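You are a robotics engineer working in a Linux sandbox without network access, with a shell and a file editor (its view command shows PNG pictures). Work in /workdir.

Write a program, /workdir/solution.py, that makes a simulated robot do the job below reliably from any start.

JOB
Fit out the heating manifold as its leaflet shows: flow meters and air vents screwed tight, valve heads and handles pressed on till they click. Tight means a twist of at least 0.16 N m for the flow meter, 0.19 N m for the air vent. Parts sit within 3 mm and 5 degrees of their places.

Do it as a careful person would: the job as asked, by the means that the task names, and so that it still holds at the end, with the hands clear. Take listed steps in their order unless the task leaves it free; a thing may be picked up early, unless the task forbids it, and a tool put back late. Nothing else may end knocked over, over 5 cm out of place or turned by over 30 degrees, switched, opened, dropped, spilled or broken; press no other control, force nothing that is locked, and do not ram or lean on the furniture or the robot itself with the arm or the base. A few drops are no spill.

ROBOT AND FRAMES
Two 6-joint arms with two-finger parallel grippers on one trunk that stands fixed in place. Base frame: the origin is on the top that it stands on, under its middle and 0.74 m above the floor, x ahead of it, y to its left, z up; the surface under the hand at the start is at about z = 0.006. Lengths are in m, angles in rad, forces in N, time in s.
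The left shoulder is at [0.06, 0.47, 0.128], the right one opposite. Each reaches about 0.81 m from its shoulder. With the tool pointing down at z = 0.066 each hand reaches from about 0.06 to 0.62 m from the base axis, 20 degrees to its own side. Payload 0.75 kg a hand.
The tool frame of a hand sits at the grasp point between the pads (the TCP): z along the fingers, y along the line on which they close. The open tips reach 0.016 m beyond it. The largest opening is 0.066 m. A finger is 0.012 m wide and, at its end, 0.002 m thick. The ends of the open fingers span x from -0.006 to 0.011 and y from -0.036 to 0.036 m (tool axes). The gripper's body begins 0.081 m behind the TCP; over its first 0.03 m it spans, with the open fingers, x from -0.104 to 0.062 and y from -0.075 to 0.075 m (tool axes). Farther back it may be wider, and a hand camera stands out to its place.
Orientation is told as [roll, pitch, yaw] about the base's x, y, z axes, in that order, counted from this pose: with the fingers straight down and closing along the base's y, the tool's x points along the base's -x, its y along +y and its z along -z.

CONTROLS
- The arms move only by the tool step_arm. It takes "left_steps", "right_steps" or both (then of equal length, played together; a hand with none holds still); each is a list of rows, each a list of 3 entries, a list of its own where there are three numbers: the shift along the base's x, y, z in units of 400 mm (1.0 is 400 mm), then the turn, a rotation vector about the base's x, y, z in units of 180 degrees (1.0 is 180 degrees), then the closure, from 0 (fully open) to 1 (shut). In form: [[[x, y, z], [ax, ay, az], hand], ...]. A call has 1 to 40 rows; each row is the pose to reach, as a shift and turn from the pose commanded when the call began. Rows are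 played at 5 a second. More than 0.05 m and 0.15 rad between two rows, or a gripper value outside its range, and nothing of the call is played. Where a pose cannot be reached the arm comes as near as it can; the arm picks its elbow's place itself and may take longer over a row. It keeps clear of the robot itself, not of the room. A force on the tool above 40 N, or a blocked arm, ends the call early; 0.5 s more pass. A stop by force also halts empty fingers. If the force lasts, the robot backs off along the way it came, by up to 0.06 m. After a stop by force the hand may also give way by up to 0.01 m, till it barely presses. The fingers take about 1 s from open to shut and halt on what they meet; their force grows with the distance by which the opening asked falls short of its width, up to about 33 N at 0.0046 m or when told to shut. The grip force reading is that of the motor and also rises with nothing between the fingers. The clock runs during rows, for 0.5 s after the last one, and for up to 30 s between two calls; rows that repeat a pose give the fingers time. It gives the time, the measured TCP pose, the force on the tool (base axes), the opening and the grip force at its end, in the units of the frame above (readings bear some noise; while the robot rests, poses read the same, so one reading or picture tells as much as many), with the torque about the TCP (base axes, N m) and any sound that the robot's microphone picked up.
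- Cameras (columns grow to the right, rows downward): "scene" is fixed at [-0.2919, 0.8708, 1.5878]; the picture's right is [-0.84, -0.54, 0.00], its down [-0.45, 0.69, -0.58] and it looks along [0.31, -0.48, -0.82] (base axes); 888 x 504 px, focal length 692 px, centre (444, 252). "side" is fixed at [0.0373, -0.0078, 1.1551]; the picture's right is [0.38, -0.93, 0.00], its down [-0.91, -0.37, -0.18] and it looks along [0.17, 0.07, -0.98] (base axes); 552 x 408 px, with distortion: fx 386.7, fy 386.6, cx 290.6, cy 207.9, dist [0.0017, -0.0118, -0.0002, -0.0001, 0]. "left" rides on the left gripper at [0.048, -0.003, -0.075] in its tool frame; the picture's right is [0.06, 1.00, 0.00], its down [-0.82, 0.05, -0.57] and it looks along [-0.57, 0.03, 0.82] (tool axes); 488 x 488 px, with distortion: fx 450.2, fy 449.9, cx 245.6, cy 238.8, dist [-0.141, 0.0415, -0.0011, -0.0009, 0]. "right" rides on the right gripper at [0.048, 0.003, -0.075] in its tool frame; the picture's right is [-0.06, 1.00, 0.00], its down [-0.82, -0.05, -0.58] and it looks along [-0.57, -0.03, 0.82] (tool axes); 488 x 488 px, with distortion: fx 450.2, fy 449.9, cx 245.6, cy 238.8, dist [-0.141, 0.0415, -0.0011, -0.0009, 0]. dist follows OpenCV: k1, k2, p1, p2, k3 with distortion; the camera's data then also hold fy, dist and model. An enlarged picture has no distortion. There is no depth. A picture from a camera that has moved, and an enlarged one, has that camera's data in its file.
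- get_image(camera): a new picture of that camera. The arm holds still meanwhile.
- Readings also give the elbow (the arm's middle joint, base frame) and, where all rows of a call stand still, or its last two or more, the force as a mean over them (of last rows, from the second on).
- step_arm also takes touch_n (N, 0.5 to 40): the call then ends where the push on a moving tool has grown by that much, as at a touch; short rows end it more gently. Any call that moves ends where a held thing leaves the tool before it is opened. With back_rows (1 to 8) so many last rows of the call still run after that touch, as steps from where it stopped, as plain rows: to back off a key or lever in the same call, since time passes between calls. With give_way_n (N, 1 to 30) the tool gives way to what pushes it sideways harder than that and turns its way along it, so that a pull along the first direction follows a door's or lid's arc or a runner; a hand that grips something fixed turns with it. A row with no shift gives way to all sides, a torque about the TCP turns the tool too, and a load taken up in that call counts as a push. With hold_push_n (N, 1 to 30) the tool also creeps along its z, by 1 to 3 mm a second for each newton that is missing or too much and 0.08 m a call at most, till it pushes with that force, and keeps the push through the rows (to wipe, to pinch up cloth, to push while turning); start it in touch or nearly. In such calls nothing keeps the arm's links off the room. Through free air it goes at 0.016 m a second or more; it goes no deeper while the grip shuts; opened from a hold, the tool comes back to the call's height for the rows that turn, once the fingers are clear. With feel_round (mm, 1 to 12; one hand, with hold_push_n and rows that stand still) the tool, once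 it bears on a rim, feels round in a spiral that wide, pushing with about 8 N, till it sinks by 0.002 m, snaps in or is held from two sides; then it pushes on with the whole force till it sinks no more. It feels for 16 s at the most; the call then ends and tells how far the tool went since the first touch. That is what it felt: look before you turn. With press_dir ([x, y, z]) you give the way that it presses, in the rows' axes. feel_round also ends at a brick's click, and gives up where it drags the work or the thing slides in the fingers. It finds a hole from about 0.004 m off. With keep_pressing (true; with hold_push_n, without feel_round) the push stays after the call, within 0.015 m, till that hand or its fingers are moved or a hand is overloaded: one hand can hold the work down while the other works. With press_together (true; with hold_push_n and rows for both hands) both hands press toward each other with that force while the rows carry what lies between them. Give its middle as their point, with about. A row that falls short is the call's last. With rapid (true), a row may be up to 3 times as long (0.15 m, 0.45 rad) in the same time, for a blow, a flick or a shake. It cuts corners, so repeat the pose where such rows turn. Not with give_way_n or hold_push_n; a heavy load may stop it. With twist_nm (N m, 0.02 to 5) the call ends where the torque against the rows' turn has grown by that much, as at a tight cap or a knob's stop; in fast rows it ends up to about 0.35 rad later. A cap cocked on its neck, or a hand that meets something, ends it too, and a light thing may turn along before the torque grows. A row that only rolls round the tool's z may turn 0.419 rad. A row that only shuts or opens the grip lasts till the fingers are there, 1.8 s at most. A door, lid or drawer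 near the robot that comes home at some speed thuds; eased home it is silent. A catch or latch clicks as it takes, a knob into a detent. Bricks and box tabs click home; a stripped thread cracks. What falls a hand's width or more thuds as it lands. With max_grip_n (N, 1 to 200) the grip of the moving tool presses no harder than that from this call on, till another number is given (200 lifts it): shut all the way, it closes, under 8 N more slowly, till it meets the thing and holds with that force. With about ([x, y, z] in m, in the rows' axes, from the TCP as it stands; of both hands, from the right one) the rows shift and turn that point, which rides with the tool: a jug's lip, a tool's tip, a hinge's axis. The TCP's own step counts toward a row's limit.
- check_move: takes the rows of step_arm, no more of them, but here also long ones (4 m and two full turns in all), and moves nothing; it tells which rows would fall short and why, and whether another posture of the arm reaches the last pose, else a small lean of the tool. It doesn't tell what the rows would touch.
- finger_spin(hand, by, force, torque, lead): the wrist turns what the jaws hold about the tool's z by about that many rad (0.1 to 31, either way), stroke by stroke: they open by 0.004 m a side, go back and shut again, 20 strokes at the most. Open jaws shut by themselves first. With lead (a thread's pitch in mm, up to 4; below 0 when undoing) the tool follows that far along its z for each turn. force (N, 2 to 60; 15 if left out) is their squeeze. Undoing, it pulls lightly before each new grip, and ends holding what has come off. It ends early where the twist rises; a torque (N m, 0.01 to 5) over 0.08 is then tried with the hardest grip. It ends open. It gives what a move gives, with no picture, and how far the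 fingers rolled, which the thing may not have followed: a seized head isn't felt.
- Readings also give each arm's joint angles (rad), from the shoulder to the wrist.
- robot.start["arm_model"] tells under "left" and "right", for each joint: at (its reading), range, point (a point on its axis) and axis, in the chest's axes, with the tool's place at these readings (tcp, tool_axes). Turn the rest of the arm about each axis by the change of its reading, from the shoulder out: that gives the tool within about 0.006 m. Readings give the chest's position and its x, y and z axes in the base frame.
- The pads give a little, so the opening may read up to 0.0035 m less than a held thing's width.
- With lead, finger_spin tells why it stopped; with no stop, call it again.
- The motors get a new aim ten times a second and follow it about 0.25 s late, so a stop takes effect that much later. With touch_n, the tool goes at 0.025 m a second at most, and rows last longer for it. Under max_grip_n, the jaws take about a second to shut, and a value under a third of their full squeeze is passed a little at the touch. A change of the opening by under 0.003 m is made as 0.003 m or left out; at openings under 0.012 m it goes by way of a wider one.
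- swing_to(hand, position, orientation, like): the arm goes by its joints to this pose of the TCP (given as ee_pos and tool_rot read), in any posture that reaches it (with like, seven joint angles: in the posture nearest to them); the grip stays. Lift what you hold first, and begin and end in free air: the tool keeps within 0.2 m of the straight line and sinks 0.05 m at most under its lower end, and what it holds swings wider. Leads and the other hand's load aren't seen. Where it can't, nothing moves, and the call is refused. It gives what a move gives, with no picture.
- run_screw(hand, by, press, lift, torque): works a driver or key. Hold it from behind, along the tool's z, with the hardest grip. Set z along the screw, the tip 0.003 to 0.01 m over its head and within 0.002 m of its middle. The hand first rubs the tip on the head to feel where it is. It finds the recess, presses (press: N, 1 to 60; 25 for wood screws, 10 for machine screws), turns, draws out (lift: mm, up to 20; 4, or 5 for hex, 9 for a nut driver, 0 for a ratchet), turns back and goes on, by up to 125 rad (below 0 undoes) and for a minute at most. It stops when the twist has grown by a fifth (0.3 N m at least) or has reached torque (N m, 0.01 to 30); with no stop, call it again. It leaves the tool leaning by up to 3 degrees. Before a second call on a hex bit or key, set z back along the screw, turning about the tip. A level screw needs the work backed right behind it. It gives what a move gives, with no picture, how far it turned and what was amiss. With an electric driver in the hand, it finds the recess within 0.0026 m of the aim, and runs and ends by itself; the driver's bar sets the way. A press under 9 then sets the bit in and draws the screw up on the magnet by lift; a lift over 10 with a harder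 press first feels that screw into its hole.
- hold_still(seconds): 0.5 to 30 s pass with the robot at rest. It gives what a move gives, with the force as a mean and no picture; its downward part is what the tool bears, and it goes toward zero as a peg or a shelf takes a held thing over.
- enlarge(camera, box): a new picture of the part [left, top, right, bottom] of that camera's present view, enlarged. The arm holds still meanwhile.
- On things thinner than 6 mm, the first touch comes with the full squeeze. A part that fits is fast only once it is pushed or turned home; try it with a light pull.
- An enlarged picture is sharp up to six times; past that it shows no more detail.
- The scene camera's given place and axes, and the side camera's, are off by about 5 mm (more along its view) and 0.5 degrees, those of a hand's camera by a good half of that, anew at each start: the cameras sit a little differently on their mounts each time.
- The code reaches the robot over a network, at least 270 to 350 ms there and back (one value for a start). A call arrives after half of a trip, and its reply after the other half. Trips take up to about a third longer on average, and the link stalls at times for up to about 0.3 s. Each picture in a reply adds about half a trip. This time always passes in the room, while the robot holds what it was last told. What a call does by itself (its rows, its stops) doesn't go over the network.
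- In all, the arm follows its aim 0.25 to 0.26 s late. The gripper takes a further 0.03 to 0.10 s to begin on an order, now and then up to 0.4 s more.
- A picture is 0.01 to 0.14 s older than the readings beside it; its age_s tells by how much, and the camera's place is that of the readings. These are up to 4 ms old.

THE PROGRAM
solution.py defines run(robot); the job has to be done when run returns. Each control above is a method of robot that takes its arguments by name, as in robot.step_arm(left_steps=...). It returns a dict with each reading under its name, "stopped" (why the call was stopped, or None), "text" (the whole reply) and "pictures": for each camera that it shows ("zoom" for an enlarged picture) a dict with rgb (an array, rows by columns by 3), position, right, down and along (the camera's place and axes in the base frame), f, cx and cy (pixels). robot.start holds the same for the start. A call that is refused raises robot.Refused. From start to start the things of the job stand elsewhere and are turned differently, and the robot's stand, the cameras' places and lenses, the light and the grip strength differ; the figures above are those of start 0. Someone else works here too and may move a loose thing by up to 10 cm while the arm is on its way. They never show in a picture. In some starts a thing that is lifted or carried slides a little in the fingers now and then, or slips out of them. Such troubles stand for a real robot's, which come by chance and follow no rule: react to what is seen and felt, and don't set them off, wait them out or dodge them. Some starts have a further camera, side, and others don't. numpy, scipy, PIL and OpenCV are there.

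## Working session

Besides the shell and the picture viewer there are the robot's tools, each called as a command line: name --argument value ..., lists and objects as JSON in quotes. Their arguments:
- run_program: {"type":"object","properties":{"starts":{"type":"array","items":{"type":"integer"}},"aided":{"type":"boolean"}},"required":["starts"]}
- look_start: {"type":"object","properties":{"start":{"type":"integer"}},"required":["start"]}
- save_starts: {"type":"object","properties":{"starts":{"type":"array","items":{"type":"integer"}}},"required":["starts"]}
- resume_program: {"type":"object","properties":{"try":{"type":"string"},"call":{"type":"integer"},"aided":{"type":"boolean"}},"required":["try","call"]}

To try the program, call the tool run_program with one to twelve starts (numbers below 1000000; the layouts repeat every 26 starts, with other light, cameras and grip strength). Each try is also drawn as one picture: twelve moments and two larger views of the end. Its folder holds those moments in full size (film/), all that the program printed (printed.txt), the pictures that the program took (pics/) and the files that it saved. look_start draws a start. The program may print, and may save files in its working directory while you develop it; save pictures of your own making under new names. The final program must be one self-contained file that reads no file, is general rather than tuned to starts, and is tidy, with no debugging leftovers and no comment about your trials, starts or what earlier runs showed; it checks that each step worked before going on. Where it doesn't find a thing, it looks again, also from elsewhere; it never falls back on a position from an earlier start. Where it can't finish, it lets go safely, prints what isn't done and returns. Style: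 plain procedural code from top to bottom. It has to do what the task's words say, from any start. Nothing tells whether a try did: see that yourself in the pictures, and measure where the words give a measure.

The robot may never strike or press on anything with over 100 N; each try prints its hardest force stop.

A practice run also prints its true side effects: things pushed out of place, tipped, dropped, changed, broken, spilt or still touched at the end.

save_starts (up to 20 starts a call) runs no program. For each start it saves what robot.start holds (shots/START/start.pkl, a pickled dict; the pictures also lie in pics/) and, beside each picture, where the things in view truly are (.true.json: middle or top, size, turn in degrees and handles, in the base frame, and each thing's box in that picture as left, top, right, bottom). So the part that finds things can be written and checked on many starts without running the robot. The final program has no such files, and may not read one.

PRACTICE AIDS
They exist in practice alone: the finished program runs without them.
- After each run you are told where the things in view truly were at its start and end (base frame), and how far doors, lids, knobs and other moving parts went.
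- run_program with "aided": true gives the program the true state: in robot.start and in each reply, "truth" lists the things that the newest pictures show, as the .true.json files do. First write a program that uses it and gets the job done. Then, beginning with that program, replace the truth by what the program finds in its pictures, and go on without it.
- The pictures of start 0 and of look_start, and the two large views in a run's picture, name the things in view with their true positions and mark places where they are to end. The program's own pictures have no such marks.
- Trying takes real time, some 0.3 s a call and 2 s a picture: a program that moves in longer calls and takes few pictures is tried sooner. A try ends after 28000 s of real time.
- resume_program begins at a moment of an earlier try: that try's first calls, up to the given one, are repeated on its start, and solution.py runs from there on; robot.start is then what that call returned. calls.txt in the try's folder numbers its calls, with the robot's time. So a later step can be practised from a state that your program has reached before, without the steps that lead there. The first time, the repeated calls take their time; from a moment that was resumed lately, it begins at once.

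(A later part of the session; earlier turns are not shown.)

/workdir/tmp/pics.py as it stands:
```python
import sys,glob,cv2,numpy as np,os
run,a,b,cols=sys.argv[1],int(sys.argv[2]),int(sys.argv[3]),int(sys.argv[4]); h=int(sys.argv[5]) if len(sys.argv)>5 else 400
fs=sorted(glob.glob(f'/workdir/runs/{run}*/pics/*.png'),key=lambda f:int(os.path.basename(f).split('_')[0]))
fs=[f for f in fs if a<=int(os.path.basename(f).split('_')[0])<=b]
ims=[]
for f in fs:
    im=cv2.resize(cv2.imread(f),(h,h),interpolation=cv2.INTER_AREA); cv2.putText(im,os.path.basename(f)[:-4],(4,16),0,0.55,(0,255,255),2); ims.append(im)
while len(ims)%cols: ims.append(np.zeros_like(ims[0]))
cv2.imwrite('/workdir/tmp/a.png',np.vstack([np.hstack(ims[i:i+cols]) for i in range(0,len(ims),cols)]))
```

run_program --starts '[5000,5001,5002,5003,5004,5005,5006,5007,5008,5009,5010,5011]'

```text
start 5000: the program ran to its end; ended at 2367 s after 1301 calls; force stops 0; side effects: none; picture: runs/052_start5000/film.png
truly, at the start (base frame, m): flow meter middle [0.143, -0.004, 0.013], turned 133.0 degrees; flow meter middle [0.182, -0.135, 0.013], turned 127.0 degrees; flow meter middle [0.461, -0.022, 0.013], turned 29.0 degrees; flow meter middle [0.568, -0.262, 0.013], turned -177.0 degrees; air vent middle [0.238, -0.019, 0.016], turned 160.0 degrees; air vent middle [0.209, -0.197, 0.024], turned 179.0 degrees; valve head middle [0.473, 0.265, 0.02], turned 27.0 degrees; valve head middle [0.219, 0.1, 0.02], turned -8.0 degrees; valve head middle [0.036, 0.316, 0.02], turned 158.0 degrees; valve head middle [0.113, 0.153, 0.02], turned -180.0 degrees; valve handle middle [0.161, 0.249, 0.008], turned 12.0 degrees; valve handle middle [0.34, 0.466, 0.008], turned -126.0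 degrees; manifold leaflet middle [0.614, 0.105, 0.133], turned -90.0 degrees
truly, at the end (base frame, m): flow meter middle [0.39, 0.12, 0.123], turned 54.0 degrees; flow meter middle [0.39, 0.07, 0.123], turned -64.0 degrees; flow meter middle [0.39, 0.17, 0.123], turned 93.0 degrees; flow meter middle [0.39, 0.02, 0.123], turned 49.0 degrees; air vent middle [0.3, -0.04, 0.098], turned 95.0 degrees; air vent middle [0.39, -0.04, 0.132], turned -36.0 degrees; valve head middle [0.3, 0.02, 0.107], turned -77.0 degrees; valve head middle [0.3, 0.07, 0.107], turned 88.0 degrees; valve head middle [0.3, 0.12, 0.107], turned -130.0 degrees; valve head middle [0.299, 0.171, 0.107], turned -108.0 degrees; valve handle middle [0.39, 0.23, 0.126], turned -89.0 degrees; valve handle middle [0.3, 0.23, 0.092], turned -90.0 degrees; cable grommet middle [0.21, -0.54, 0.023], turned -90.0 degrees; cable grommet middle [0.21, -0.6, 0.023], turned -90.0 degrees; cable grommet middle [0.21, -0.48, 0.023], turned -90.0 degrees; consumer unit cover middle [0.355, -0.43, 0.013], turned -90.0 degrees
One flow meter is tight at 0.31 N m.
One flow meter is tight at 0.29 N m.
One flow meter is tight at 0.28 N m.
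One flow meter is tight at 0.30 N m.
One air vent is tight at 0.34 N m.
One air vent is tight at 0.37 N m.
One valve head clicked home.
One valve head clicked home.
One valve head clicked home.
One valve head clicked home.
One red handle clicked home.
One blue handle clicked home.

start 5001: the program ran to its end; ended at 2465 s after 1253 calls; force stops 0; side effects: none; picture: runs/052_start5001/film.png
truly, at the start (base frame, m): flow meter middle [0.14, -0.157, 0.013], turned -72.0 degrees; flow meter middle [0.128, -0.01, 0.013], turned 121.0 degrees; flow meter middle [0.218, -0.079, 0.013], turned 94.0 degrees; flow meter middle [0.351, -0.355, 0.013], turned -117.0 degrees; air vent middle [0.249, -0.37, 0.016], turned -87.0 degrees; air vent middle [0.184, -0.244, 0.017], turned 62.0 degrees; valve head middle [0.471, 0.093, 0.02], turned -144.0 degrees; valve head middle [0.236, 0.089, 0.02], turned 94.0 degrees; valve head middle [0.044, 0.232, 0.02], turned 48.0 degrees; valve head middle [0.447, 0.227, 0.02], turned 79.0 degrees; valve handle middle [0.372, 0.407, 0.008], turned 44.0 degrees; valve handle middle [0.247, 0.008, 0.008], turned -98.0 degrees; manifold leaflet middle [0.618, 0.026, 0.133], turned -91.0 degrees
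truly, at the end (base frame, m): flow meter middle [0.39, -0.08, 0.123], turned -84.0 degrees; flow meter middle [0.39, 0.02, 0.123], turned 47.0 degrees; flow meter middle [0.39, -0.03, 0.123], turned 48.0 degrees; flow meter middle [0.39, 0.07, 0.123], turned 170.0 degrees; air vent middle [0.3, -0.14, 0.098], turned -65.0 degrees; air vent middle [0.39, -0.14, 0.132], turned -66.0 degrees; valve head middle [0.3, 0.02, 0.107], turned 149.0 degrees; valve head middle [0.3, -0.08, 0.107], turned 74.0 degrees; valve head middle [0.3, 0.07, 0.107], turned 96.0 degrees; valve head middle [0.3, -0.03, 0.107], turned 139.0 degrees; valve handle middle [0.39, 0.13, 0.126], turned 90.0 degrees; valve handle middle [0.3, 0.13, 0.092], turned 90.0 degrees; cable grommet middle [0.21, -0.58, 0.023], turned -90.0 degrees; consumer unit cover middle [0.355, -0.53, 0.013], turned -90.0 degrees; cable grommet middle [0.21, -0.64, 0.023], turned -90.0 degrees; cable grommet middle [0.21, -0.7, 0.023], turned -90.0 degrees
One flow meter is tight at 0.28 N m.
One flow meter is tight at 0.26 N m.
One flow meter is tight at 0.29 N m.
One flow meter is tight at 0.29 N m.
One air vent is tight at 0.31 N m.
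One air vent is tight at 0.36 N m.
One valve head clicked home.
One valve head clicked home.
One valve head clicked home.
One valve head clicked home.
One red handle clicked home.
One blue handle clicked home.

start 5002: the program ran to its end; ended at 2428 s after 1273 calls; force stops 1, the hardest at 40 N; side effects: none; picture: runs/052_start5002/film.png
truly, at the start (base frame, m): flow meter middle [0.134, -0.083, 0.013], turned -102.0 degrees; flow meter middle [0.256, 0.079, 0.016], turned -148.0 degrees; flow meter middle [0.513, -0.174, 0.013], turned 171.0 degrees; flow meter middle [0.216, -0.073, 0.013], turned 68.0 degrees; air vent middle [0.47, 0.115, 0.016], turned 18.0 degrees; air vent middle [0.338, 0.078, 0.028], turned 165.0 degrees; valve head middle [0.255, 0.411, 0.02], turned 42.0 degrees; valve head middle [0.181, 0.212, 0.02], turned -7.0 degrees; valve head middle [0.155, 0.332, 0.02], turned -62.0 degrees; valve head middle [0.454, 0.248, 0.02], turned 136.0 degrees; valve handle middle [0.531, 0.608, 0.008], turned 64.0 degrees; valve handle middle [0.395, 0.433, 0.008], turned -79.0 degrees; cable grommet middle [0.21, -0.44, 0.023], turned -90.0 degrees; cable grommet middle [0.21, -0.5, 0.023], turned -90.0 degrees; cable grommet middle [0.21, -0.38, 0.023], turned -90.0 degrees; consumer unit cover middle [0.355, -0.33, 0.013], turned -90.0 degrees
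truly, at the end (base frame, m): flow meter middle [0.39, 0.17, 0.123], turned -77.0 degrees; flow meter middle [0.39, 0.22, 0.123], turned 52.0 degrees; flow meter middle [0.39, 0.12, 0.123], turned -62.0 degrees; flow meter middle [0.39, 0.27, 0.123], turned 102.0 degrees; air vent middle [0.3, 0.06, 0.098], turned -72.0 degrees; air vent middle [0.39, 0.06, 0.132], turned -147.0 degrees; valve head middle [0.3, 0.12, 0.107], turned -89.0 degrees; valve head middle [0.299, 0.171, 0.107], turned -116.0 degrees; valve head middle [0.299, 0.271, 0.107], turned 85.0 degrees; valve head middle [0.3, 0.22, 0.107], turned -120.0 degrees; valve handle middle [0.39, 0.33, 0.126], turned 90.0 degrees; valve handle middle [0.3, 0.33, 0.092], turned 89.0 degrees; cable grommet middle [0.21, -0.5, 0.023], turned -90.0 degrees; comb busbar middle [0.21, -0.621, 0.021], turned -90.0 degrees; cable grommet middle [0.21, -0.44, 0.023], turned -90.0 degrees; cable grommet middle [0.21, -0.38, 0.023], turned -90.0 degrees
One flow meter is tight at 0.28 N m.
One flow meter is tight at 0.29 N m.
One flow meter is tight at 0.27 N m.
One flow meter is tight at 0.27 N m.
One air vent is tight at 0.31 N m.
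One air vent is tight at 0.35 N m.
One valve head clicked home.
One valve head clicked home.
One valve head clicked home.
One valve head clicked home.
One red handle clicked home.
One blue handle clicked home.

start 5003: the program ran to its end; ended at 2547 s after 1292 calls; force stops 0; side effects: none; picture: runs/052_start5003/film.png
truly, at the start (base frame, m): flow meter middle [0.237, -0.031, 0.013], turned 164.0 degrees; flow meter middle [0.433, -0.17, 0.015], turned -6.0 degrees; flow meter middle [0.478, -0.085, 0.013], turned -56.0 degrees; flow meter middle [0.335, -0.369, 0.013], turned -168.0 degrees; air vent middle [0.338, -0.024, 0.029], turned -105.0 degrees; air vent middle [0.452, -0.304, 0.017], turned 127.0 degrees; valve head middle [0.333, 0.289, 0.02], turned -62.0 degrees; valve head middle [0.442, 0.077, 0.02], turned 85.0 degrees; valve head middle [0.392, 0.401, 0.02], turned 159.0 degrees; valve head middle [0.43, 0.212, 0.02], turned -27.0 degrees; valve handle middle [0.137, 0.252, 0.008], turned 36.0 degrees; valve handle middle [0.203, 0.123, 0.008], turned 141.0 degrees; manifold leaflet middle [0.621, 0.019, 0.133], turned -90.0 degrees
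truly, at the end (base frame, m): flow meter middle [0.39, -0.03, 0.123], turned 34.0 degrees; flow meter middle [0.39, 0.07, 0.123], turned 93.0 degrees; flow meter middle [0.39, -0.08, 0.123], turned -41.0 degrees; flow meter middle [0.39, 0.02, 0.123], turned -38.0 degrees; air vent middle [0.3, -0.14, 0.098], turned -57.0 degrees; air vent middle [0.39, -0.14, 0.132], turned 19.0 degrees; valve head middle [0.3, -0.03, 0.107], turned 94.0 degrees; valve head middle [0.3, 0.02, 0.107], turned 99.0 degrees; valve head middle [0.3, 0.07, 0.107], turned 61.0 degrees; valve head middle [0.3, -0.08, 0.107], turned 71.0 degrees; valve handle middle [0.39, 0.13, 0.126], turned 89.0 degrees; valve handle middle [0.3, 0.13, 0.092], turned 90.0 degrees; consumer unit cover middle [0.355, -0.53, 0.013], turned -90.0 degrees; cable grommet middle [0.21, -0.58, 0.023], turned -90.0 degrees; cable grommet middle [0.21, -0.64, 0.023], turned -90.0 degrees; cable grommet middle [0.21, -0.7, 0.023], turned -90.0 degrees
One flow meter is tight at 0.29 N m.
One flow meter is tight at 0.32 N m.
One flow meter is tight at 0.31 N m.
One flow meter is tight at 0.28 N m.
One air vent is tight at 0.31 N m.
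One air vent is tight at 0.52 N m.
One valve head clicked home.
One valve head clicked home.
One valve head clicked home.
One valve head clicked home.
One red handle clicked home.
One blue handle clicked home.

start 5004: the program ran to its end; ended at 2678 s after 1364 calls; force stops 0; side effects: none; picture: runs/052_start5004/film.png
truly, at the start (base frame, m): flow meter middle [0.477, -0.058, 0.013], turned -75.0 degrees; flow meter middle [0.122, -0.104, 0.013], turned -129.0 degrees; flow meter middle [0.525, -0.322, 0.013], turned -110.0 degrees; flow meter middle [0.269, -0.367, 0.013], turned -44.0 degrees; air vent middle [0.138, -0.164, 0.016], turned 171.0 degrees; air vent middle [0.347, -0.073, 0.028], turned -143.0 degrees; valve head middle [0.12, 0.209, 0.02], turned 109.0 degrees; valve head middle [0.229, 0.141, 0.02], turned 143.0 degrees; valve head middle [0.221, 0.328, 0.02], turned 84.0 degrees; valve head middle [0.418, 0.251, 0.02], turned -158.0 degrees; valve handle middle [0.539, 0.31, 0.008], turned -119.0 degrees; valve handle middle [0.259, 0.22, 0.008], turned -156.0 degrees; manifold leaflet middle [0.622, 0.027, 0.133], turned -91.0 degrees
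truly, at the end (base frame, m): flow meter middle [0.39, -0.03, 0.123], turned -79.0 degrees; flow meter middle [0.39, 0.07, 0.123], turned 62.0 degrees; flow meter middle [0.39, -0.08, 0.123], turned -55.0 degrees; flow meter middle [0.39, 0.02, 0.123], turned 75.0 degrees; air vent middle [0.3, -0.14, 0.098], turned -88.0 degrees; air vent middle [0.39, -0.14, 0.132], turned -19.0 degrees; valve head middle [0.3, 0.02, 0.107], turned 99.0 degrees; valve head middle [0.3, -0.03, 0.107], turned 102.0 degrees; valve head middle [0.3, 0.07, 0.107], turned 59.0 degrees; valve head middle [0.3, -0.08, 0.107], turned -114.0 degrees; valve handle middle [0.39, 0.13, 0.126], turned 90.0 degrees; valve handle middle [0.3, 0.13, 0.092], turned 90.0 degrees; cable grommet middle [0.21, -0.58, 0.023], turned -90.0 degrees; consumer unit cover middle [0.355, -0.53, 0.013], turned -90.0 degrees; cable grommet middle [0.21, -0.64, 0.023], turned -90.0 degrees; cable grommet middle [0.21, -0.7, 0.023], turned -90.0 degrees
One flow meter is tight at 0.28 N m.
One flow meter is tight at 0.28 N m.
One flow meter is tight at 0.28 N m.
One flow meter is tight at 0.28 N m.
One air vent is tight at 0.39 N m.
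One air vent is tight at 0.32 N m.
One valve head clicked home.
One valve head clicked home.
One valve head clicked home.
One valve head clicked home.
One red handle clicked home.
One blue handle clicked home.

start 5005: the program ran to its end; ended at 2452 s after 1254 calls; force stops 0; side effects: none; picture: runs/052_start5005/film.png
truly, at the start (base frame, m): flow meter middle [0.245, -0.049, 0.015], turned -172.0 degrees; flow meter middle [0.171, -0.202, 0.013], turned 35.0 degrees; flow meter middle [0.195, 0.097, 0.013], turned -70.0 degrees; flow meter middle [0.191, -0.323, 0.013], turned 39.0 degrees; air vent middle [0.474, -0.173, 0.017], turned 177.0 degrees; air vent middle [0.229, -0.155, 0.017], turned 135.0 degrees; valve head middle [0.218, 0.36, 0.02], turned 1.0 degrees; valve head middle [0.151, 0.288, 0.02], turned -67.0 degrees; valve head middle [0.467, 0.072, 0.02], turned -68.0 degrees; valve head middle [0.374, 0.366, 0.02], turned -52.0 degrees; valve handle middle [0.232, 0.205, 0.008], turned -1.0 degrees; valve handle middle [0.443, 0.241, 0.008], turned -112.0 degrees; manifold leaflet middle [0.614, 0.005, 0.133], turned -90.0 degrees
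truly, at the end (base frame, m): flow meter middle [0.39, -0.08, 0.123], turned -64.0 degrees; flow meter middle [0.39, 0.07, 0.123], turned -98.0 degrees; flow meter middle [0.39, -0.03, 0.123], turned -57.0 degrees; flow meter middle [0.39, 0.02, 0.123], turned -39.0 degrees; air vent middle [0.39, -0.14, 0.132], turned -33.0 degrees; air vent middle [0.3, -0.14, 0.098], turned -74.0 degrees; valve head middle [0.3, -0.08, 0.107], turned -88.0 degrees; valve head middle [0.3, -0.03, 0.107], turned 79.0 degrees; valve head middle [0.3, 0.07, 0.107], turned 84.0 degrees; valve head middle [0.3, 0.02, 0.107], turned 98.0 degrees; valve handle middle [0.39, 0.13, 0.126], turned 90.0 degrees; valve handle middle [0.3, 0.13, 0.092], turned 90.0 degrees; consumer unit cover middle [0.355, -0.53, 0.013], turned -90.0 degrees; cable grommet middle [0.21, -0.58, 0.023], turned -90.0 degrees; cable grommet middle [0.21, -0.64, 0.023], turned -90.0 degrees; cable grommet middle [0.21, -0.7, 0.023], turned -90.0 degrees
One flow meter is tight at 0.30 N m.
One flow meter is tight at 0.27 N m.
One flow meter is tight at 0.30 N m.
One flow meter is tight at 0.31 N m.
One air vent is tight at 0.34 N m.
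One air vent is tight at 0.31 N m.
One valve head clicked home.
One valve head clicked home.
One valve head clicked home.
One valve head clicked home.
One red handle clicked home.
One blue handle clicked home.

start 5006: the program ran to its end; ended at 2812 s after 1450 calls; force stops 0; side effects: none; picture: runs/052_start5006/film.png
truly, at the start (base frame, m): flow meter middle [0.218, -0.233, 0.013], turned 68.0 degrees; flow meter middle [0.246, -0.129, 0.013], turned -117.0 degrees; flow meter middle [0.462, -0.144, 0.013], turned -166.0 degrees; flow meter middle [0.088, -0.211, 0.013], turned -123.0 degrees; air vent middle [0.343, -0.188, 0.016], turned -83.0 degrees; air vent middle [0.434, -0.219, 0.017], turned 92.0 degrees; valve head middle [0.235, 0.158, 0.02], turned 171.0 degrees; valve head middle [0.161, 0.294, 0.02], turned -39.0 degrees; valve head middle [0.233, 0.415, 0.02], turned 9.0 degrees; valve head middle [0.247, 0.043, 0.02], turned 98.0 degrees; valve handle middle [0.159, 0.15, 0.008], turned 127.0 degrees; valve handle middle [0.332, 0.366, 0.008], turned 71.0 degrees; consumer unit cover middle [0.355, -0.53, 0.013], turned -90.0 degrees; manifold leaflet middle [0.621, -0.008, 0.133], turned -90.0 degrees; cable grommet middle [0.21, -0.58, 0.023], turned -90.0 degrees; cable grommet middle [0.21, -0.64, 0.023], turned -90.0 degrees
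truly, at the end (base frame, m): flow meter middle [0.39, 0.07, 0.123], turned 108.0 degrees; flow meter middle [0.39, -0.08, 0.123], turned -75.0 degrees; flow meter middle [0.39, -0.03, 0.123], turned -98.0 degrees; flow meter middle [0.39, 0.02, 0.123], turned -73.0 degrees; air vent middle [0.39, -0.14, 0.132], turned -58.0 degrees; air vent middle [0.3, -0.14, 0.098], turned -32.0 degrees; valve head middle [0.3, -0.03, 0.107], turned 153.0 degrees; valve head middle [0.3, 0.02, 0.107], turned 79.0 degrees; valve head middle [0.3, 0.07, 0.107], turned 90.0 degrees; valve head middle [0.3, -0.08, 0.107], turned 85.0 degrees; valve handle middle [0.39, 0.13, 0.126], turned -90.0 degrees; valve handle middle [0.3, 0.13, 0.092], turned -93.0 degrees; cable grommet middle [0.21, -0.58, 0.023], turned -90.0 degrees; consumer unit cover middle [0.355, -0.53, 0.013], turned -90.0 degrees; cable grommet middle [0.21, -0.64, 0.023], turned -90.0 degrees; cable grommet middle [0.21, -0.7, 0.023], turned -90.0 degrees
One flow meter is tight at 0.27 N m.
One flow meter is tight at 0.30 N m.
One flow meter is tight at 0.29 N m.
One flow meter is tight at 0.26 N m.
One air vent is tight at 0.31 N m.
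One air vent is tight at 0.31 N m.
One valve head clicked home.
One valve head clicked home.
One valve head clicked home.
One valve head clicked home.
One red handle clicked home.
One blue handle clicked home.

start 5007: the program ran to its end; ended at 2575 s after 1369 calls; force stops 0; side effects: none; picture: runs/052_start5007/film.png
truly, at the start (base frame, m): flow meter middle [0.437, -0.112, 0.013], turned 112.0 degrees; flow meter middle [0.337, -0.26, 0.013], turned -28.0 degrees; flow meter middle [0.169, -0.288, 0.013], turned -179.0 degrees; flow meter middle [0.16, -0.109, 0.013], turned -172.0 degrees; air vent middle [0.219, 0.1, 0.017], turned -107.0 degrees; air vent middle [0.497, -0.163, 0.017], turned -87.0 degrees; valve head middle [0.275, 0.344, 0.02], turned 103.0 degrees; valve head middle [0.157, 0.331, 0.02], turned -138.0 degrees; valve head middle [0.576, 0.435, 0.02], turned 47.0 degrees; valve head middle [0.094, 0.157, 0.02], turned -76.0 degrees; valve handle middle [0.399, 0.335, 0.008], turned 135.0 degrees; valve handle middle [0.161, 0.21, 0.008], turned 94.0 degrees; manifold leaflet middle [0.617, 0.131, 0.133], turned -90.0 degrees
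truly, at the end (base frame, m): flow meter middle [0.39, 0.02, 0.123], turned 61.0 degrees; flow meter middle [0.39, 0.07, 0.123], turned -94.0 degrees; flow meter middle [0.39, 0.17, 0.123], turned 51.0 degrees; flow meter middle [0.39, 0.12, 0.123], turned 34.0 degrees; air vent middle [0.3, -0.04, 0.098], turned -105.0 degrees; air vent middle [0.39, -0.04, 0.132], turned -169.0 degrees; valve head middle [0.3, 0.12, 0.107], turned -99.0 degrees; valve head middle [0.3, 0.07, 0.107], turned -142.0 degrees; valve head middle [0.3, 0.17, 0.107], turned -76.0 degrees; valve head middle [0.3, 0.02, 0.107], turned -116.0 degrees; valve handle middle [0.39, 0.23, 0.126], turned -91.0 degrees; valve handle middle [0.3, 0.23, 0.092], turned -91.0 degrees; cable grommet middle [0.21, -0.54, 0.023], turned -90.0 degrees; cable grommet middle [0.21, -0.6, 0.023], turned -90.0 degrees; cable grommet middle [0.21, -0.48, 0.023], turned -90.0 degrees; consumer unit cover middle [0.355, -0.43, 0.013], turned -90.0 degrees
The flow meter slipped out of the fingers; looking for it.
One flow meter is tight at 0.28 N m.
One flow meter is tight at 0.32 N m.
One flow meter is tight at 0.32 N m.
One flow meter is tight at 0.30 N m.
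The air vent slipped out of the fingers; looking for it.
The air vent slipped out of the fingers; looking for it.
One air vent is tight at 0.33 N m.
One air vent is tight at 0.33 N m.
One valve head clicked home.
One valve head clicked home.
One valve head clicked home.
One valve head clicked home.
One red handle clicked home.
One blue handle clicked home.

start 5008: the program ran to its end; ended at 2947 s after 1492 calls; force stops 0; side effects: none; picture: runs/052_start5008/film.png
truly, at the start (base frame, m): flow meter middle [0.193, -0.136, 0.013], turned 168.0 degrees; flow meter middle [0.435, -0.043, 0.016], turned 31.0 degrees; flow meter middle [0.476, 0.03, 0.013], turned 25.0 degrees; flow meter middle [0.31, -0.36, 0.013], turned 141.0 degrees; air vent middle [0.352, 0.027, 0.029], turned -42.0 degrees; air vent middle [0.346, -0.129, 0.029], turned 59.0 degrees; valve head middle [0.393, 0.242, 0.02], turned -42.0 degrees; valve head middle [0.25, 0.402, 0.02], turned -157.0 degrees; valve head middle [0.086, 0.206, 0.02], turned 20.0 degrees; valve head middle [0.539, 0.293, 0.02], turned 169.0 degrees; valve handle middle [0.164, 0.05, 0.008], turned -65.0 degrees; valve handle middle [0.192, 0.172, 0.008], turned -121.0 degrees; manifold leaflet middle [0.614, 0.005, 0.133], turned -90.0 degrees
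truly, at the end (base frame, m): flow meter middle [0.39, -0.03, 0.123], turned -103.0 degrees; flow meter middle [0.39, -0.08, 0.123], turned 10.0 degrees; flow meter middle [0.39, 0.07, 0.123], turned 85.0 degrees; flow meter middle [0.39, 0.02, 0.123], turned -85.0 degrees; air vent middle [0.39, -0.14, 0.132], turned -25.0 degrees; air vent middle [0.3, -0.14, 0.098], turned -78.0 degrees; valve head middle [0.3, 0.07, 0.107], turned 92.0 degrees; valve head middle [0.3, 0.02, 0.107], turned 81.0 degrees; valve head middle [0.3, -0.08, 0.107], turned -110.0 degrees; valve head middle [0.3, -0.03, 0.107], turned 102.0 degrees; valve handle middle [0.39, 0.13, 0.126], turned 90.0 degrees; valve handle middle [0.3, 0.13, 0.092], turned 90.0 degrees; cable grommet middle [0.21, -0.58, 0.023], turned -90.0 degrees; consumer unit cover middle [0.355, -0.53, 0.013], turned -90.0 degrees; cable grommet middle [0.21, -0.64, 0.023], turned -90.0 degrees; cable grommet middle [0.21, -0.7, 0.023], turned -90.0 degrees
One flow meter is tight at 0.26 N m.
One flow meter is tight at 0.30 N m.
One flow meter is tight at 0.29 N m.
One flow meter is tight at 0.30 N m.
One air vent is tight at 0.33 N m.
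One air vent is tight at 0.31 N m.
One valve head clicked home.
One valve head clicked home.
One valve head clicked home.
One valve head clicked home.
One red handle clicked home.
One blue handle clicked home.

start 5009: the program ran to its end; ended at 2604 s after 1353 calls; force stops 0; side effects: none; picture: runs/052_start5009/film.png
truly, at the start (base frame, m): flow meter middle [0.251, -0.067, 0.013], turned -72.0 degrees; flow meter middle [0.378, -0.354, 0.013], turned -10.0 degrees; flow meter middle [0.557, -0.26, 0.013], turned -77.0 degrees; flow meter middle [0.206, 0.051, 0.013], turned -63.0 degrees; air vent middle [0.284, -0.367, 0.017], turned -150.0 degrees; air vent middle [0.202, -0.214, 0.017], turned 140.0 degrees; valve head middle [0.129, 0.059, 0.02], turned -55.0 degrees; valve head middle [0.462, -0.003, 0.02], turned -152.0 degrees; valve head middle [0.378, 0.223, 0.02], turned 144.0 degrees; valve head middle [0.386, 0.314, 0.02], turned 165.0 degrees; valve handle middle [0.458, 0.14, 0.008], turned 130.0 degrees; valve handle middle [0.308, 0.301, 0.008], turned 50.0 degrees; manifold leaflet middle [0.617, 0.039, 0.133], turned -89.0 degrees
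truly, at the end (base frame, m): flow meter middle [0.39, 0.02, 0.123], turned -125.0 degrees; flow meter middle [0.39, 0.07, 0.123], turned 86.0 degrees; flow meter middle [0.39, -0.03, 0.123], turned -81.0 degrees; flow meter middle [0.39, -0.08, 0.123], turned -47.0 degrees; air vent middle [0.39, -0.14, 0.132], turned -61.0 degrees; air vent middle [0.3, -0.14, 0.098], turned -87.0 degrees; valve head middle [0.301, -0.079, 0.107], turned -121.0 degrees; valve head middle [0.3, 0.07, 0.107], turned 81.0 degrees; valve head middle [0.3, -0.031, 0.107], turned 106.0 degrees; valve head middle [0.3, 0.02, 0.107], turned 79.0 degrees; valve handle middle [0.39, 0.13, 0.126], turned 90.0 degrees; valve handle middle [0.3, 0.13, 0.092], turned 90.0 degrees; cable grommet middle [0.21, -0.58, 0.023], turned -90.0 degrees; consumer unit cover middle [0.355, -0.53, 0.013], turned -90.0 degrees; cable grommet middle [0.21, -0.64, 0.023], turned -90.0 degrees; cable grommet middle [0.21, -0.7, 0.023], turned -90.0 degrees
The flow meter slipped out of the fingers; looking for it.
One flow meter is tight at 0.27 N m.
One flow meter is tight at 0.31 N m.
One flow meter is tight at 0.29 N m.
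One flow meter is tight at 0.31 N m.
One air vent is tight at 0.37 N m.
One air vent is tight at 0.31 N m.
One valve head clicked home.
One valve head clicked home.
One valve head clicked home.
One valve head clicked home.
One red handle clicked home.
One blue handle clicked home.

start 5010: the program ran to its end; ended at 5181 s after 2319 calls; force stops 0; side effects: mf meter3 on the floor; picture: runs/052_start5010/film.png
truly, at the start (base frame, m): flow meter middle [0.114, -0.329, 0.013], turned 152.0 degrees; flow meter middle [0.104, -0.201, 0.013], turned 38.0 degrees; flow meter middle [0.189, -0.101, 0.013], turned 66.0 degrees; flow meter middle [0.25, -0.067, 0.013], turned -163.0 degrees; air vent middle [0.128, -0.076, 0.016], turned 92.0 degrees; air vent middle [0.555, -0.228, 0.017], turned -2.0 degrees; valve head middle [0.246, 0.077, 0.02], turned 82.0 degrees; valve head middle [0.216, 0.426, 0.02], turned 94.0 degrees; valve head middle [0.306, 0.387, 0.02], turned -13.0 degrees; valve head middle [0.195, 0.214, 0.02], turned 130.0 degrees; valve handle middle [0.287, 0.3, 0.008], turned 48.0 degrees; valve handle middle [0.193, 0.282, 0.008], turned -11.0 degrees; manifold leaflet middle [0.551, 0.087, 0.133], turned -87.0 degrees; consumer unit cover middle [0.355, -0.48, 0.013], turned -90.0 degrees; cable grommet middle [0.21, -0.53, 0.023], turned -90.0 degrees
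truly, at the end (base frame, m): flow meter middle [0.39, 0.07, 0.123], turned 154.0 degrees; flow meter middle [0.39, -0.03, 0.123], turned -64.0 degrees; flow meter middle [0.39, 0.02, 0.123], turned -131.0 degrees; flow meter middle [-0.27, -0.168, -0.727], turned -105.0 degrees; air vent middle [0.128, -0.076, 0.016], turned 92.0 degrees; air vent middle [0.555, -0.228, 0.017], turned -2.0 degrees; valve head middle [0.397, 0.4, 0.02], turned 121.0 degrees; valve head middle [0.216, 0.426, 0.02], turned 94.0 degrees; valve head middle [0.306, 0.387, 0.02], turned -13.0 degrees; valve head middle [0.195, 0.214, 0.02], turned 130.0 degrees; valve handle middle [0.287, 0.3, 0.008], turned 48.0 degrees; valve handle middle [0.193, 0.282, 0.008], turned -11.0 degrees; cable grommet middle [0.21, -0.53, 0.023], turned -90.0 degrees; cable grommet middle [0.21, -0.59, 0.023], turned -90.0 degrees; consumer unit cover middle [0.355, -0.48, 0.013], turned -90.0 degrees; cable grommet middle [0.21, -0.65, 0.023], turned -90.0 degrees
The flow meter slipped out of the fingers; looking for it.
One flow meter is tight at 0.30 N m.
One flow meter is tight at 0.28 N m.
One flow meter is tight at 0.29 N m.
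Not done: one flow meter is not fitted.
Not done: one air vent is not fitted.
Not done: one air vent is not fitted.
Not done: one valve head is not fitted.
Not done: one valve head is not fitted.
Not done: one valve head is not fitted.
Not done: one valve head is not fitted.
Not done: one red handle is not fitted.
Not done: one blue handle is not fitted.

start 5011: the program ran to its end; ended at 2365 s after 1250 calls; force stops 0; side effects: none; picture: runs/052_start5011/film.png
truly, at the start (base frame, m): flow meter middle [0.295, -0.381, 0.013], turned -21.0 degrees; flow meter middle [0.155, -0.1, 0.013], turned 87.0 degrees; flow meter middle [0.229, -0.349, 0.013], turned -6.0 degrees; flow meter middle [0.363, -0.365, 0.013], turned -55.0 degrees; air vent middle [0.471, -0.317, 0.017], turned -18.0 degrees; air vent middle [0.209, -0.235, 0.017], turned 124.0 degrees; valve head middle [0.206, 0.251, 0.02], turned -164.0 degrees; valve head middle [0.2, 0.022, 0.02], turned -31.0 degrees; valve head middle [0.395, 0.327, 0.02], turned 32.0 degrees; valve head middle [0.42, 0.23, 0.02], turned -89.0 degrees; valve handle middle [0.158, 0.171, 0.008], turned 1.0 degrees; valve handle middle [0.215, 0.331, 0.008], turned 15.0 degrees; cover screw middle [0.215, -0.455, 0.016], turned -90.0 degrees; manifold leaflet middle [0.613, 0.019, 0.133], turned -93.0 degrees; cover screw middle [0.215, -0.495, 0.016], turned -90.0 degrees; consumer unit cover middle [0.355, -0.53, 0.013], turned -90.0 degrees
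truly, at the end (base frame, m): flow meter middle [0.39, 0.02, 0.123], turned 65.0 degrees; flow meter middle [0.39, -0.08, 0.123], turned -160.0 degrees; flow meter middle [0.39, 0.07, 0.123], turned 24.0 degrees; flow meter middle [0.39, -0.03, 0.123], turned -91.0 degrees; air vent middle [0.39, -0.14, 0.132], turned -35.0 degrees; air vent middle [0.3, -0.14, 0.098], turned -31.0 degrees; valve head middle [0.3, -0.029, 0.107], turned 132.0 degrees; valve head middle [0.3, 0.07, 0.107], turned 111.0 degrees; valve head middle [0.3, 0.02, 0.107], turned 90.0 degrees; valve head middle [0.3, -0.08, 0.107], turned 91.0 degrees; valve handle middle [0.39, 0.13, 0.126], turned -88.0 degrees; valve handle middle [0.3, 0.13, 0.092], turned 90.0 degrees; cable grommet middle [0.21, -0.58, 0.023], turned -90.0 degrees; consumer unit cover middle [0.355, -0.53, 0.013], turned -90.0 degrees; cover screw middle [0.215, -0.495, 0.016], turned -90.0 degrees; cable grommet middle [0.21, -0.64, 0.023], turned -90.0 degrees
One flow meter is tight at 0.28 N m.
One flow meter is tight at 0.26 N m.
One flow meter is tight at 0.27 N m.
One flow meter is tight at 0.30 N m.
One air vent is tight at 0.31 N m.
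One air vent is tight at 0.33 N m.
One valve head clicked home.
One valve head clicked home.
One valve head clicked home.
One valve head clicked home.
One red handle clicked home.
One blue handle clicked home.
```

View /workdir/runs/052_start5010/film.png

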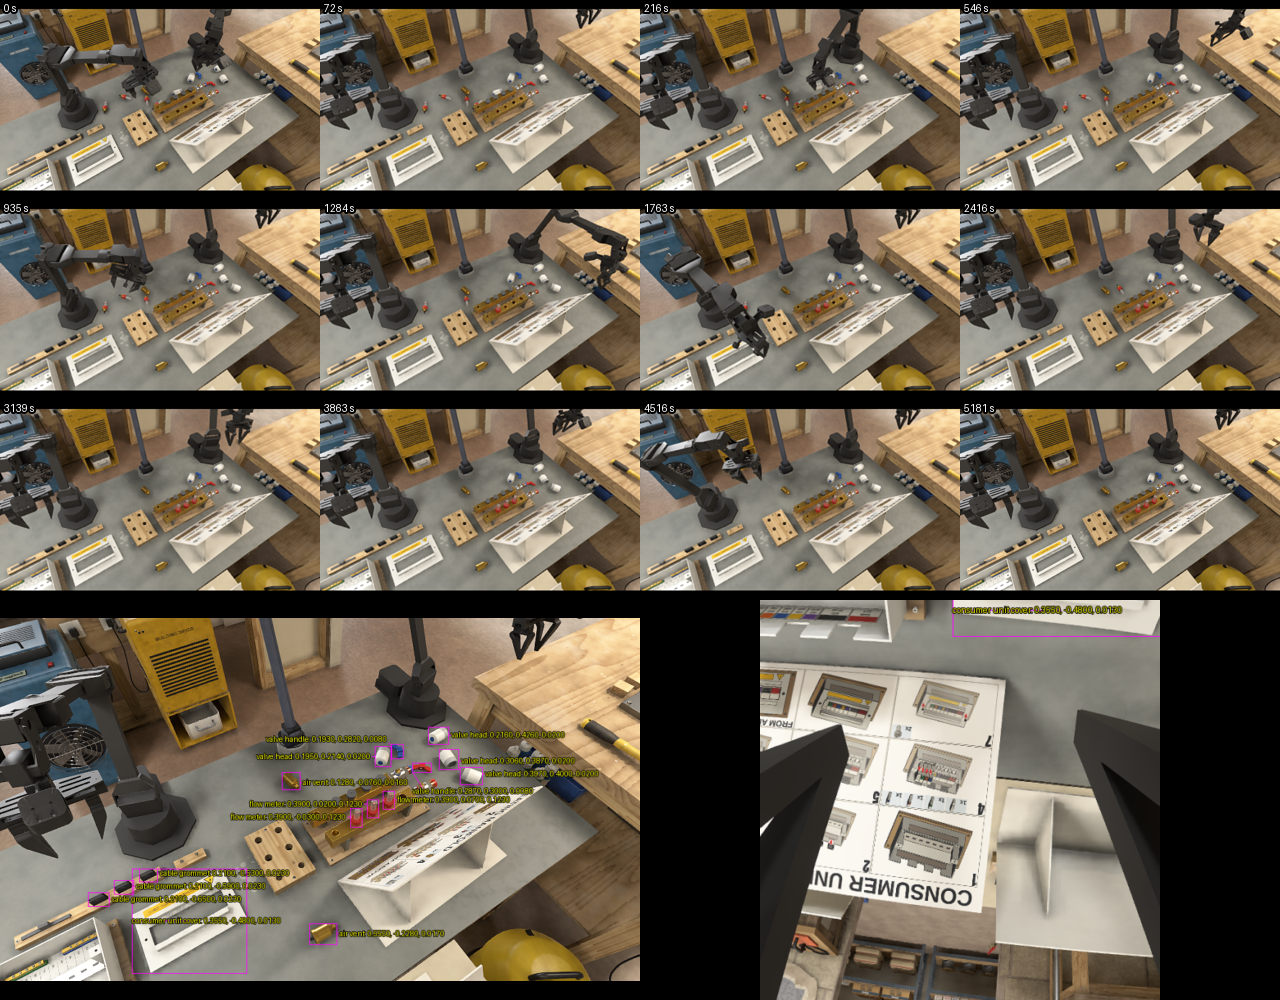

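```bash
cd /workdir; ls runs/052_start5010 runs/052_start5010/film; head -3 runs/052_start5010/calls.txt; ls runs/052_start5010/pics | grep png | head -60 | tr '\n' ' '; cat src/f_plan.py
```

```text
runs/052_start5010:
calls.txt
film
film.png
pics
printed.txt
solution.py

runs/052_start5010/film:
00_0s.png
01_72s.png
02_216s.png
03_546s.png
04_935s.png
05_1284s.png
06_1763s.png
07_2416s.png
08_3139s.png
09_3863s.png
10_4516s.png
11_5181s.png
1 2.3 s swing_to
2 4.7 s swing_to
3 5.1 s get_image
000_left.png 000_right.png 000_scene.png 000_side.png 003_scene.png 007_left.png 011_left.png 015_left.png 018_left.png 023_left.png 027_left.png 031_left.png 035_left.png 039_left.png 043_left.png 049_right.png 053_right.png 057_right.png 061_right.png 064_right.png 068_right.png 072_right.png 076_right.png 080_right.png 083_right.png 087_right.png 092_left.png 1005_right.png 1018_right.png 1021_right.png 1027_right.png 1039_right.png 1042_right.png 1045_right.png 1048_right.png 104_left.png 1051_right.png 1054_right.png 1057_right.png 1060_right.png 1063_right.png 1067_right.png 1071_left.png 1074_left.png 1077_left.png 1080_left.png 1083_left.png 1086_left.png 1089_left.png 108_left.png 1093_right.png 1096_right.png 1099_right.png 1102_right.png 1105_right.png 1108_right.png 1111_right.png 1114_right.png 1117_right.png 1122_left.png # ---------------------------------------------------------------- keeping clear

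# The neighbouring job's things and the next bench, which are not to be touched.
NEIGHBOURS = [box((-0.067, 0.087), (-0.645, -0.407), (0, 0.027)), box((-0.15, -0.11), (-0.51, -0.425), (0, 0.027)),
              box((-0.16, 0.4), (-1.2, -0.55), (0, 0.06)), box((0.16, 0.4), (-1.0, -0.56), (0, 0.27)),
              box((-0.5, 0.6), (0.53, 1.2), (0, 0.17))]
LEAFLET_SLOPE = np.array([0.134, 0, 0.265])


def leaflet_solids():
    """The leaflet, from the middle of its lower front edge."""
    side = [(0, 0), (0.193, 0), LEAFLET_SLOPE[[0, 2]]]
    return [prism(side, 0.21, spin(np.pi / 2 * X), "white")]


def solids_of(parts):
    return [solid for part in parts for solid in placed(SHAPES[part.kind], part.pose)]


def part_solids(but=None):
    return solids_of(part for part in S.parts if part is not but)


def robot_solids():
    solids = [rod((0, 0, 0), top * Z, radius) for top, radius in ((0.045, 0.05), (0.1, 0.045), (0.8, 0.035))]
    for hand in HANDS:
        foot = shoulder(hand) * [1, 1, 0]
        solids += [rod(foot, foot + 0.02 * Z, 0.112), rod(foot, foot + 0.16 * Z, 0.07)]
    return placed(solids, invert(S.manifold))


def fixtures(but=None):
    fitted = solids_of(seat for seat in S.seats if seat.state != "empty" and seat is not but)
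    return MANIFOLD + fitted + NEIGHBOURS + placed(leaflet_solids(), S.leaflet) + robot_solids()


def obstacles(but=None):
    return fixtures(but) + part_solids(but)


def arm_balls(hand, joints, opening, load):
    """Centres (for each set of joints) and radii of balls that cover fingers, load, gripper and forearm."""
    arm = S.arms[hand]
    tool, elbow = linkage(hand, joints + arm.offsets)
    tool, elbow = arm.base @ tool, carry(arm.base, elbow)
    local = np.vstack([np.insert(finger_points(opening).reshape(-1, 3), 3, 0, 1), load, PALM])
    centres = local[:, :3] @ np.swapaxes(tool[:, :3, :3], 1, 2) + tool[:, None, :3, 3]
    wrist, along = centres[:, -1:], np.linspace(0.14, 1, 7)[:, None]
    return np.concatenate([centres, wrist + along * (elbow[:, None] - wrist)], 1), np.append(local[:, 3], [0.042] * 7)


def clearance(hand, joints, opening, solids, load=np.zeros((0, 4)), table=0.0, far=0.05):
    """For each set of joints, the least distance to the solids and the table (plus table), up to far."""
    if not len(joints):
        return np.zeros(0)
    centres, radii = arm_balls(hand, joints, opening, load)
    gaps = np.minimum(centres[..., 2] - radii + table, far).min(1)
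    groups = np.array_split(np.argsort(centres[0] @ (centres[0, -8] - centres[0, 0])), 8)
    spans = [(corners.min(0) - far, corners.max(0) + far) for corners in map(corners_of, solids)]
    for group in groups:
        points, size = centres[:, group], radii[group]
        lows, highs = (points - size[:, None]).min(1), (points + size[:, None]).max(1)
        overlaps = ((highs[:, None] > np.array(spans)[:, 0]) & (lows[:, None] < np.array(spans)[:, 1])).all(-1)
        for k in np.nonzero(overlaps.any(0))[0]:
            near = overlaps[:, k] & (gaps > -0.02)
            gaps[near] = np.minimum(gaps[near], (distance_to(solids[k], points[near]) - size).min(1))
    return gaps


def part_balls(kind, pose):
    rims = [corners_of(s).reshape(-1, 2, 3)[::1 + (s.corners is None)] for s in SHAPES[kind]]
    points = [np.linspace(rim[:, 0], rim[:, 1], 2 + int(s.half / 0.005)).reshape(-1, 3)
              for s, rim in zip(SHAPES[kind], rims)]
    return np.insert(carry(pose, np.vstack(points)), 3, 0, 1)


def pivoted(grip, angle):
    """The grip after the part has turned about the line between the pads."""
    return spin(angle * Y, np.array([PAD_X, 0, min(grip[2, 3], FINGER[0, 0] - 0.004)])) @ grip


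def load_balls(hand, angle=0.0):
    part = S.arms[hand].held
    return np.zeros((0, 4)) if part is None else part_balls(part.kind, pivoted(part.grip, angle))


def between(a, b, step=0.03):
    return np.linspace(a, b, 2 + int(np.abs(b - a).max() / step))


def raised(hand, joints, height, inward):
    """The same wrist angles, with the wrist higher and nearer to its shoulder."""
    pose = linkage(hand, joints)[0]
    wrist = pose[:3, 3] - HAND * pose[:3, 2] - shoulder(hand)
    reach = min(length(wrist[:2]) - inward, np.sqrt(max(0.585 ** 2 - (wrist[2] + height) ** 2, 0.01)))
    pose[:3, 3] += height * Z + unit(wrist * [1, 1, 0]) * (max(reach, 0.15) - length(wrist[:2]))
    return np.append(solve_linkage(hand, pose, 1)[:3], joints[3:])


def route(hand, start, goal, margin=0.03):
    """Joint waypoints from start to goal that keep well clear of everything, else the least tight ones, or None."""
    solids, load, opening, tight = obstacles(), load_balls(hand), grip_width(hand), []
    ends = clearance(hand, np.array([start, goal]), opening, solids, load)
    for height, inward in product((0, 0.05, 0.1, 0.16, 0.24), (0, 0.1, 0.2)):
        stops = [start, raised(hand, start, height, inward), raised(hand, goal, height, inward), goal]
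        path = np.vstack([between(a, b) for a, b in zip(stops, stops[1:])])
        tips, gaps = linkage(hand, path)[0][:, :3, 3], clearance(hand, path, opening, solids, load)
        spare = gaps - np.minimum(margin, (ends[:, None] - 0.003 + 0.2 * length(tips - tips[[0, -1], None])).min(0))
        if spare.min() > 0:
            return path
        if spare.min() > -0.01 and gaps.min() > min(ends.min() - 0.003, 0.005):
            tight.append((spare.min(), path))
    return max(tight, key=lambda option: option[0])[1] if tight else None


def roomiest(hand, asides, ways, far, angles):
    """Of the moves by an aside and then far along a way, the one that leaves fingers and load the most room.

    The load may pivot by one of the angles where it has to. Gives the least room, the tool's path and the pivot.
    """
    tool, steps = tool_now(hand), np.linspace(0, far, 1 + round(far / 0.01))[:, None]
    moves = np.array([aside + steps * way for aside, way in product(asides, ways)])
    paths = frame(np.broadcast_to(tool[:3, :3], (*moves.shape, 3)), tool[:3, 3] + moves)
    joints, opening, solids = joints_for(hand, paths, bend_now(hand)), grip_width(hand), obstacles()
    gaps = np.array([clearance(hand, joints.reshape(-1, 6), opening, solids, load_balls(hand, angle), far=0.008)
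                     - 0.003 * abs(angle) for angle in angles]).reshape(-1, *moves.shape[:2])
    room = np.where(reachable(joints), gaps.max(0), -0.05)
    best = (room[:, 1:].min(1) + room.mean(1) + 0.03 * moves[:, -1, 2] - 0.02 * length(moves[:, 0])).argmax()
    forced = np.array(angles)[gaps[:, best].argmax(0)][gaps[0, best] < -0.002]
    return room[best, 1:].min(), paths[best], max(forced, key=abs, default=0.0)


def lift_out(hand):
    """Lift the hand and its load out of a tight place; gives whether they came free, else they go back."""
    tool, part = tool_now(hand), S.arms[hand].held
    ways = [unit(np.array([x, y, 1]) - back * tool[:3, 2])
            for back, x, y in product((0, 0.6, 3), (0, -0.3, 0.3), (0, -0.3, 0.3))]
    room, path, angle = roomiest(hand, [np.zeros(3)], ways, 0.06, [0.0])
    if room < 0 and part:
        asides = np.array(list(product(np.linspace(-0.008, 0.008, 7), np.linspace(-0.024, 0.024, 9), [0.005])))
        room, path, angle = roomiest(hand, asides, ways[::9], 0.09, [0.0, -0.35, 0.35, -0.7, 0.7, -1.05, 1.05])
        note('tight lift', round(room * 1000, 1), np.round((path[[0, -1]] - tool)[:, :3, 3].ravel() * 1000), angle)
        feel_to(hand, path[0], 0.005, 12, 0.004)
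        settle(hand, path[0], 0.001, 4)
    if feel_to(hand, path[-1], 0.008, 22, 0.012) > 0.025 and grip_width(hand) > 0.004:
        note('jammed')
        glide(hand, path[0], 0.005)
        glide(hand, tool, 0.005)
        return False
    if part:
        part.grip = pivoted(part.grip, angle)
    return True


def travel(hand, goal):
    """Take the arm through free air to these joint readings; gives whether it got there."""
    for _ in range(2):
        start = joints_now(hand)
        path = route(hand, start, goal)
        if path is None and clearance(hand, start[None], grip_width(hand), obstacles(), load_balls(hand))[0] < 0.03:
            lift_out(hand)
            path = route(hand, joints_now(hand), goal)
        if path is None:
            note('no route', hand, joints_now(hand), goal)
            return False
        S.arms[hand].trim = np.zeros(6)
        if follow(hand, path)["stopped"]:
            return False
        if np.abs(joints_now(hand) - goal).max() < 0.15:
            return True
    return False


def park(hand):
    return np.abs(joints_now(hand) - PARK).max() < 0.1 or travel(hand, PARK)


def arrive(hand, joints, opening):
    """Park the other arm, go there and have the empty fingers at this opening; gives whether that worked."""
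    if S.arms[hand].held:
        return False
    if opening < grip_width(hand) - 0.002:
        if clearance(hand, joints_now(hand)[None], opening, obstacles())[0] < 0.01:
            note('lift before narrowing')
            lift_out(hand)
        set_opening(hand, opening)
    if not (park(HANDS[hand == "left"]) and travel(hand, joints)):
        return False
    if opening > grip_width(hand) + 0.002:
        set_opening(hand, opening)
    return True
```

```bash
cd /workdir && ls runs/052_start5010/pics | grep png | sort -n | awk -F_ '$1>87 && $1<420' | tr '\n' ' '; python3 tmp/pics.py 052_start5010 88 300 6 260
```

```text
092_left.png 104_left.png 108_left.png 122_right.png 133_right.png 140_right.png 144_left.png 149_right.png 153_right.png 156_right.png 159_right.png 163_right.png 166_right.png 169_right.png 174_left.png 177_left.png 180_left.png 183_left.png 187_left.png 190_left.png 194_left.png 197_left.png 201_right.png 205_right.png 208_right.png 211_right.png 215_right.png 218_right.png 221_right.png 224_right.png 228_right.png 232_left.png 235_left.png 238_left.png 242_left.png 245_left.png 249_left.png 252_left.png 256_left.png 259_left.png 262_left.png 266_right.png 270_right.png 273_right.png 276_right.png 279_right.png 282_right.png 285_right.png 290_left.png 293_left.png 296_left.png 299_left.png 303_left.png 306_left.png 309_left.png 312_left.png 316_right.png 320_right.png 324_left.png 328_right.png 331_right.png 335_right.png 338_right.png 341_right.png 344_right.png 347_right.png 352_left.png 355_left.png 358_left.png 361_left.png 364_left.png 367_left.png 370_left.png 375_right.png 378_right.png 381_right.png 384_right.png 387_right.png 392_right.png 395_right.png 398_right.png 401_right.png 405_left.png 408_left.png 411_left.png 414_left.png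 418_left.png 
```

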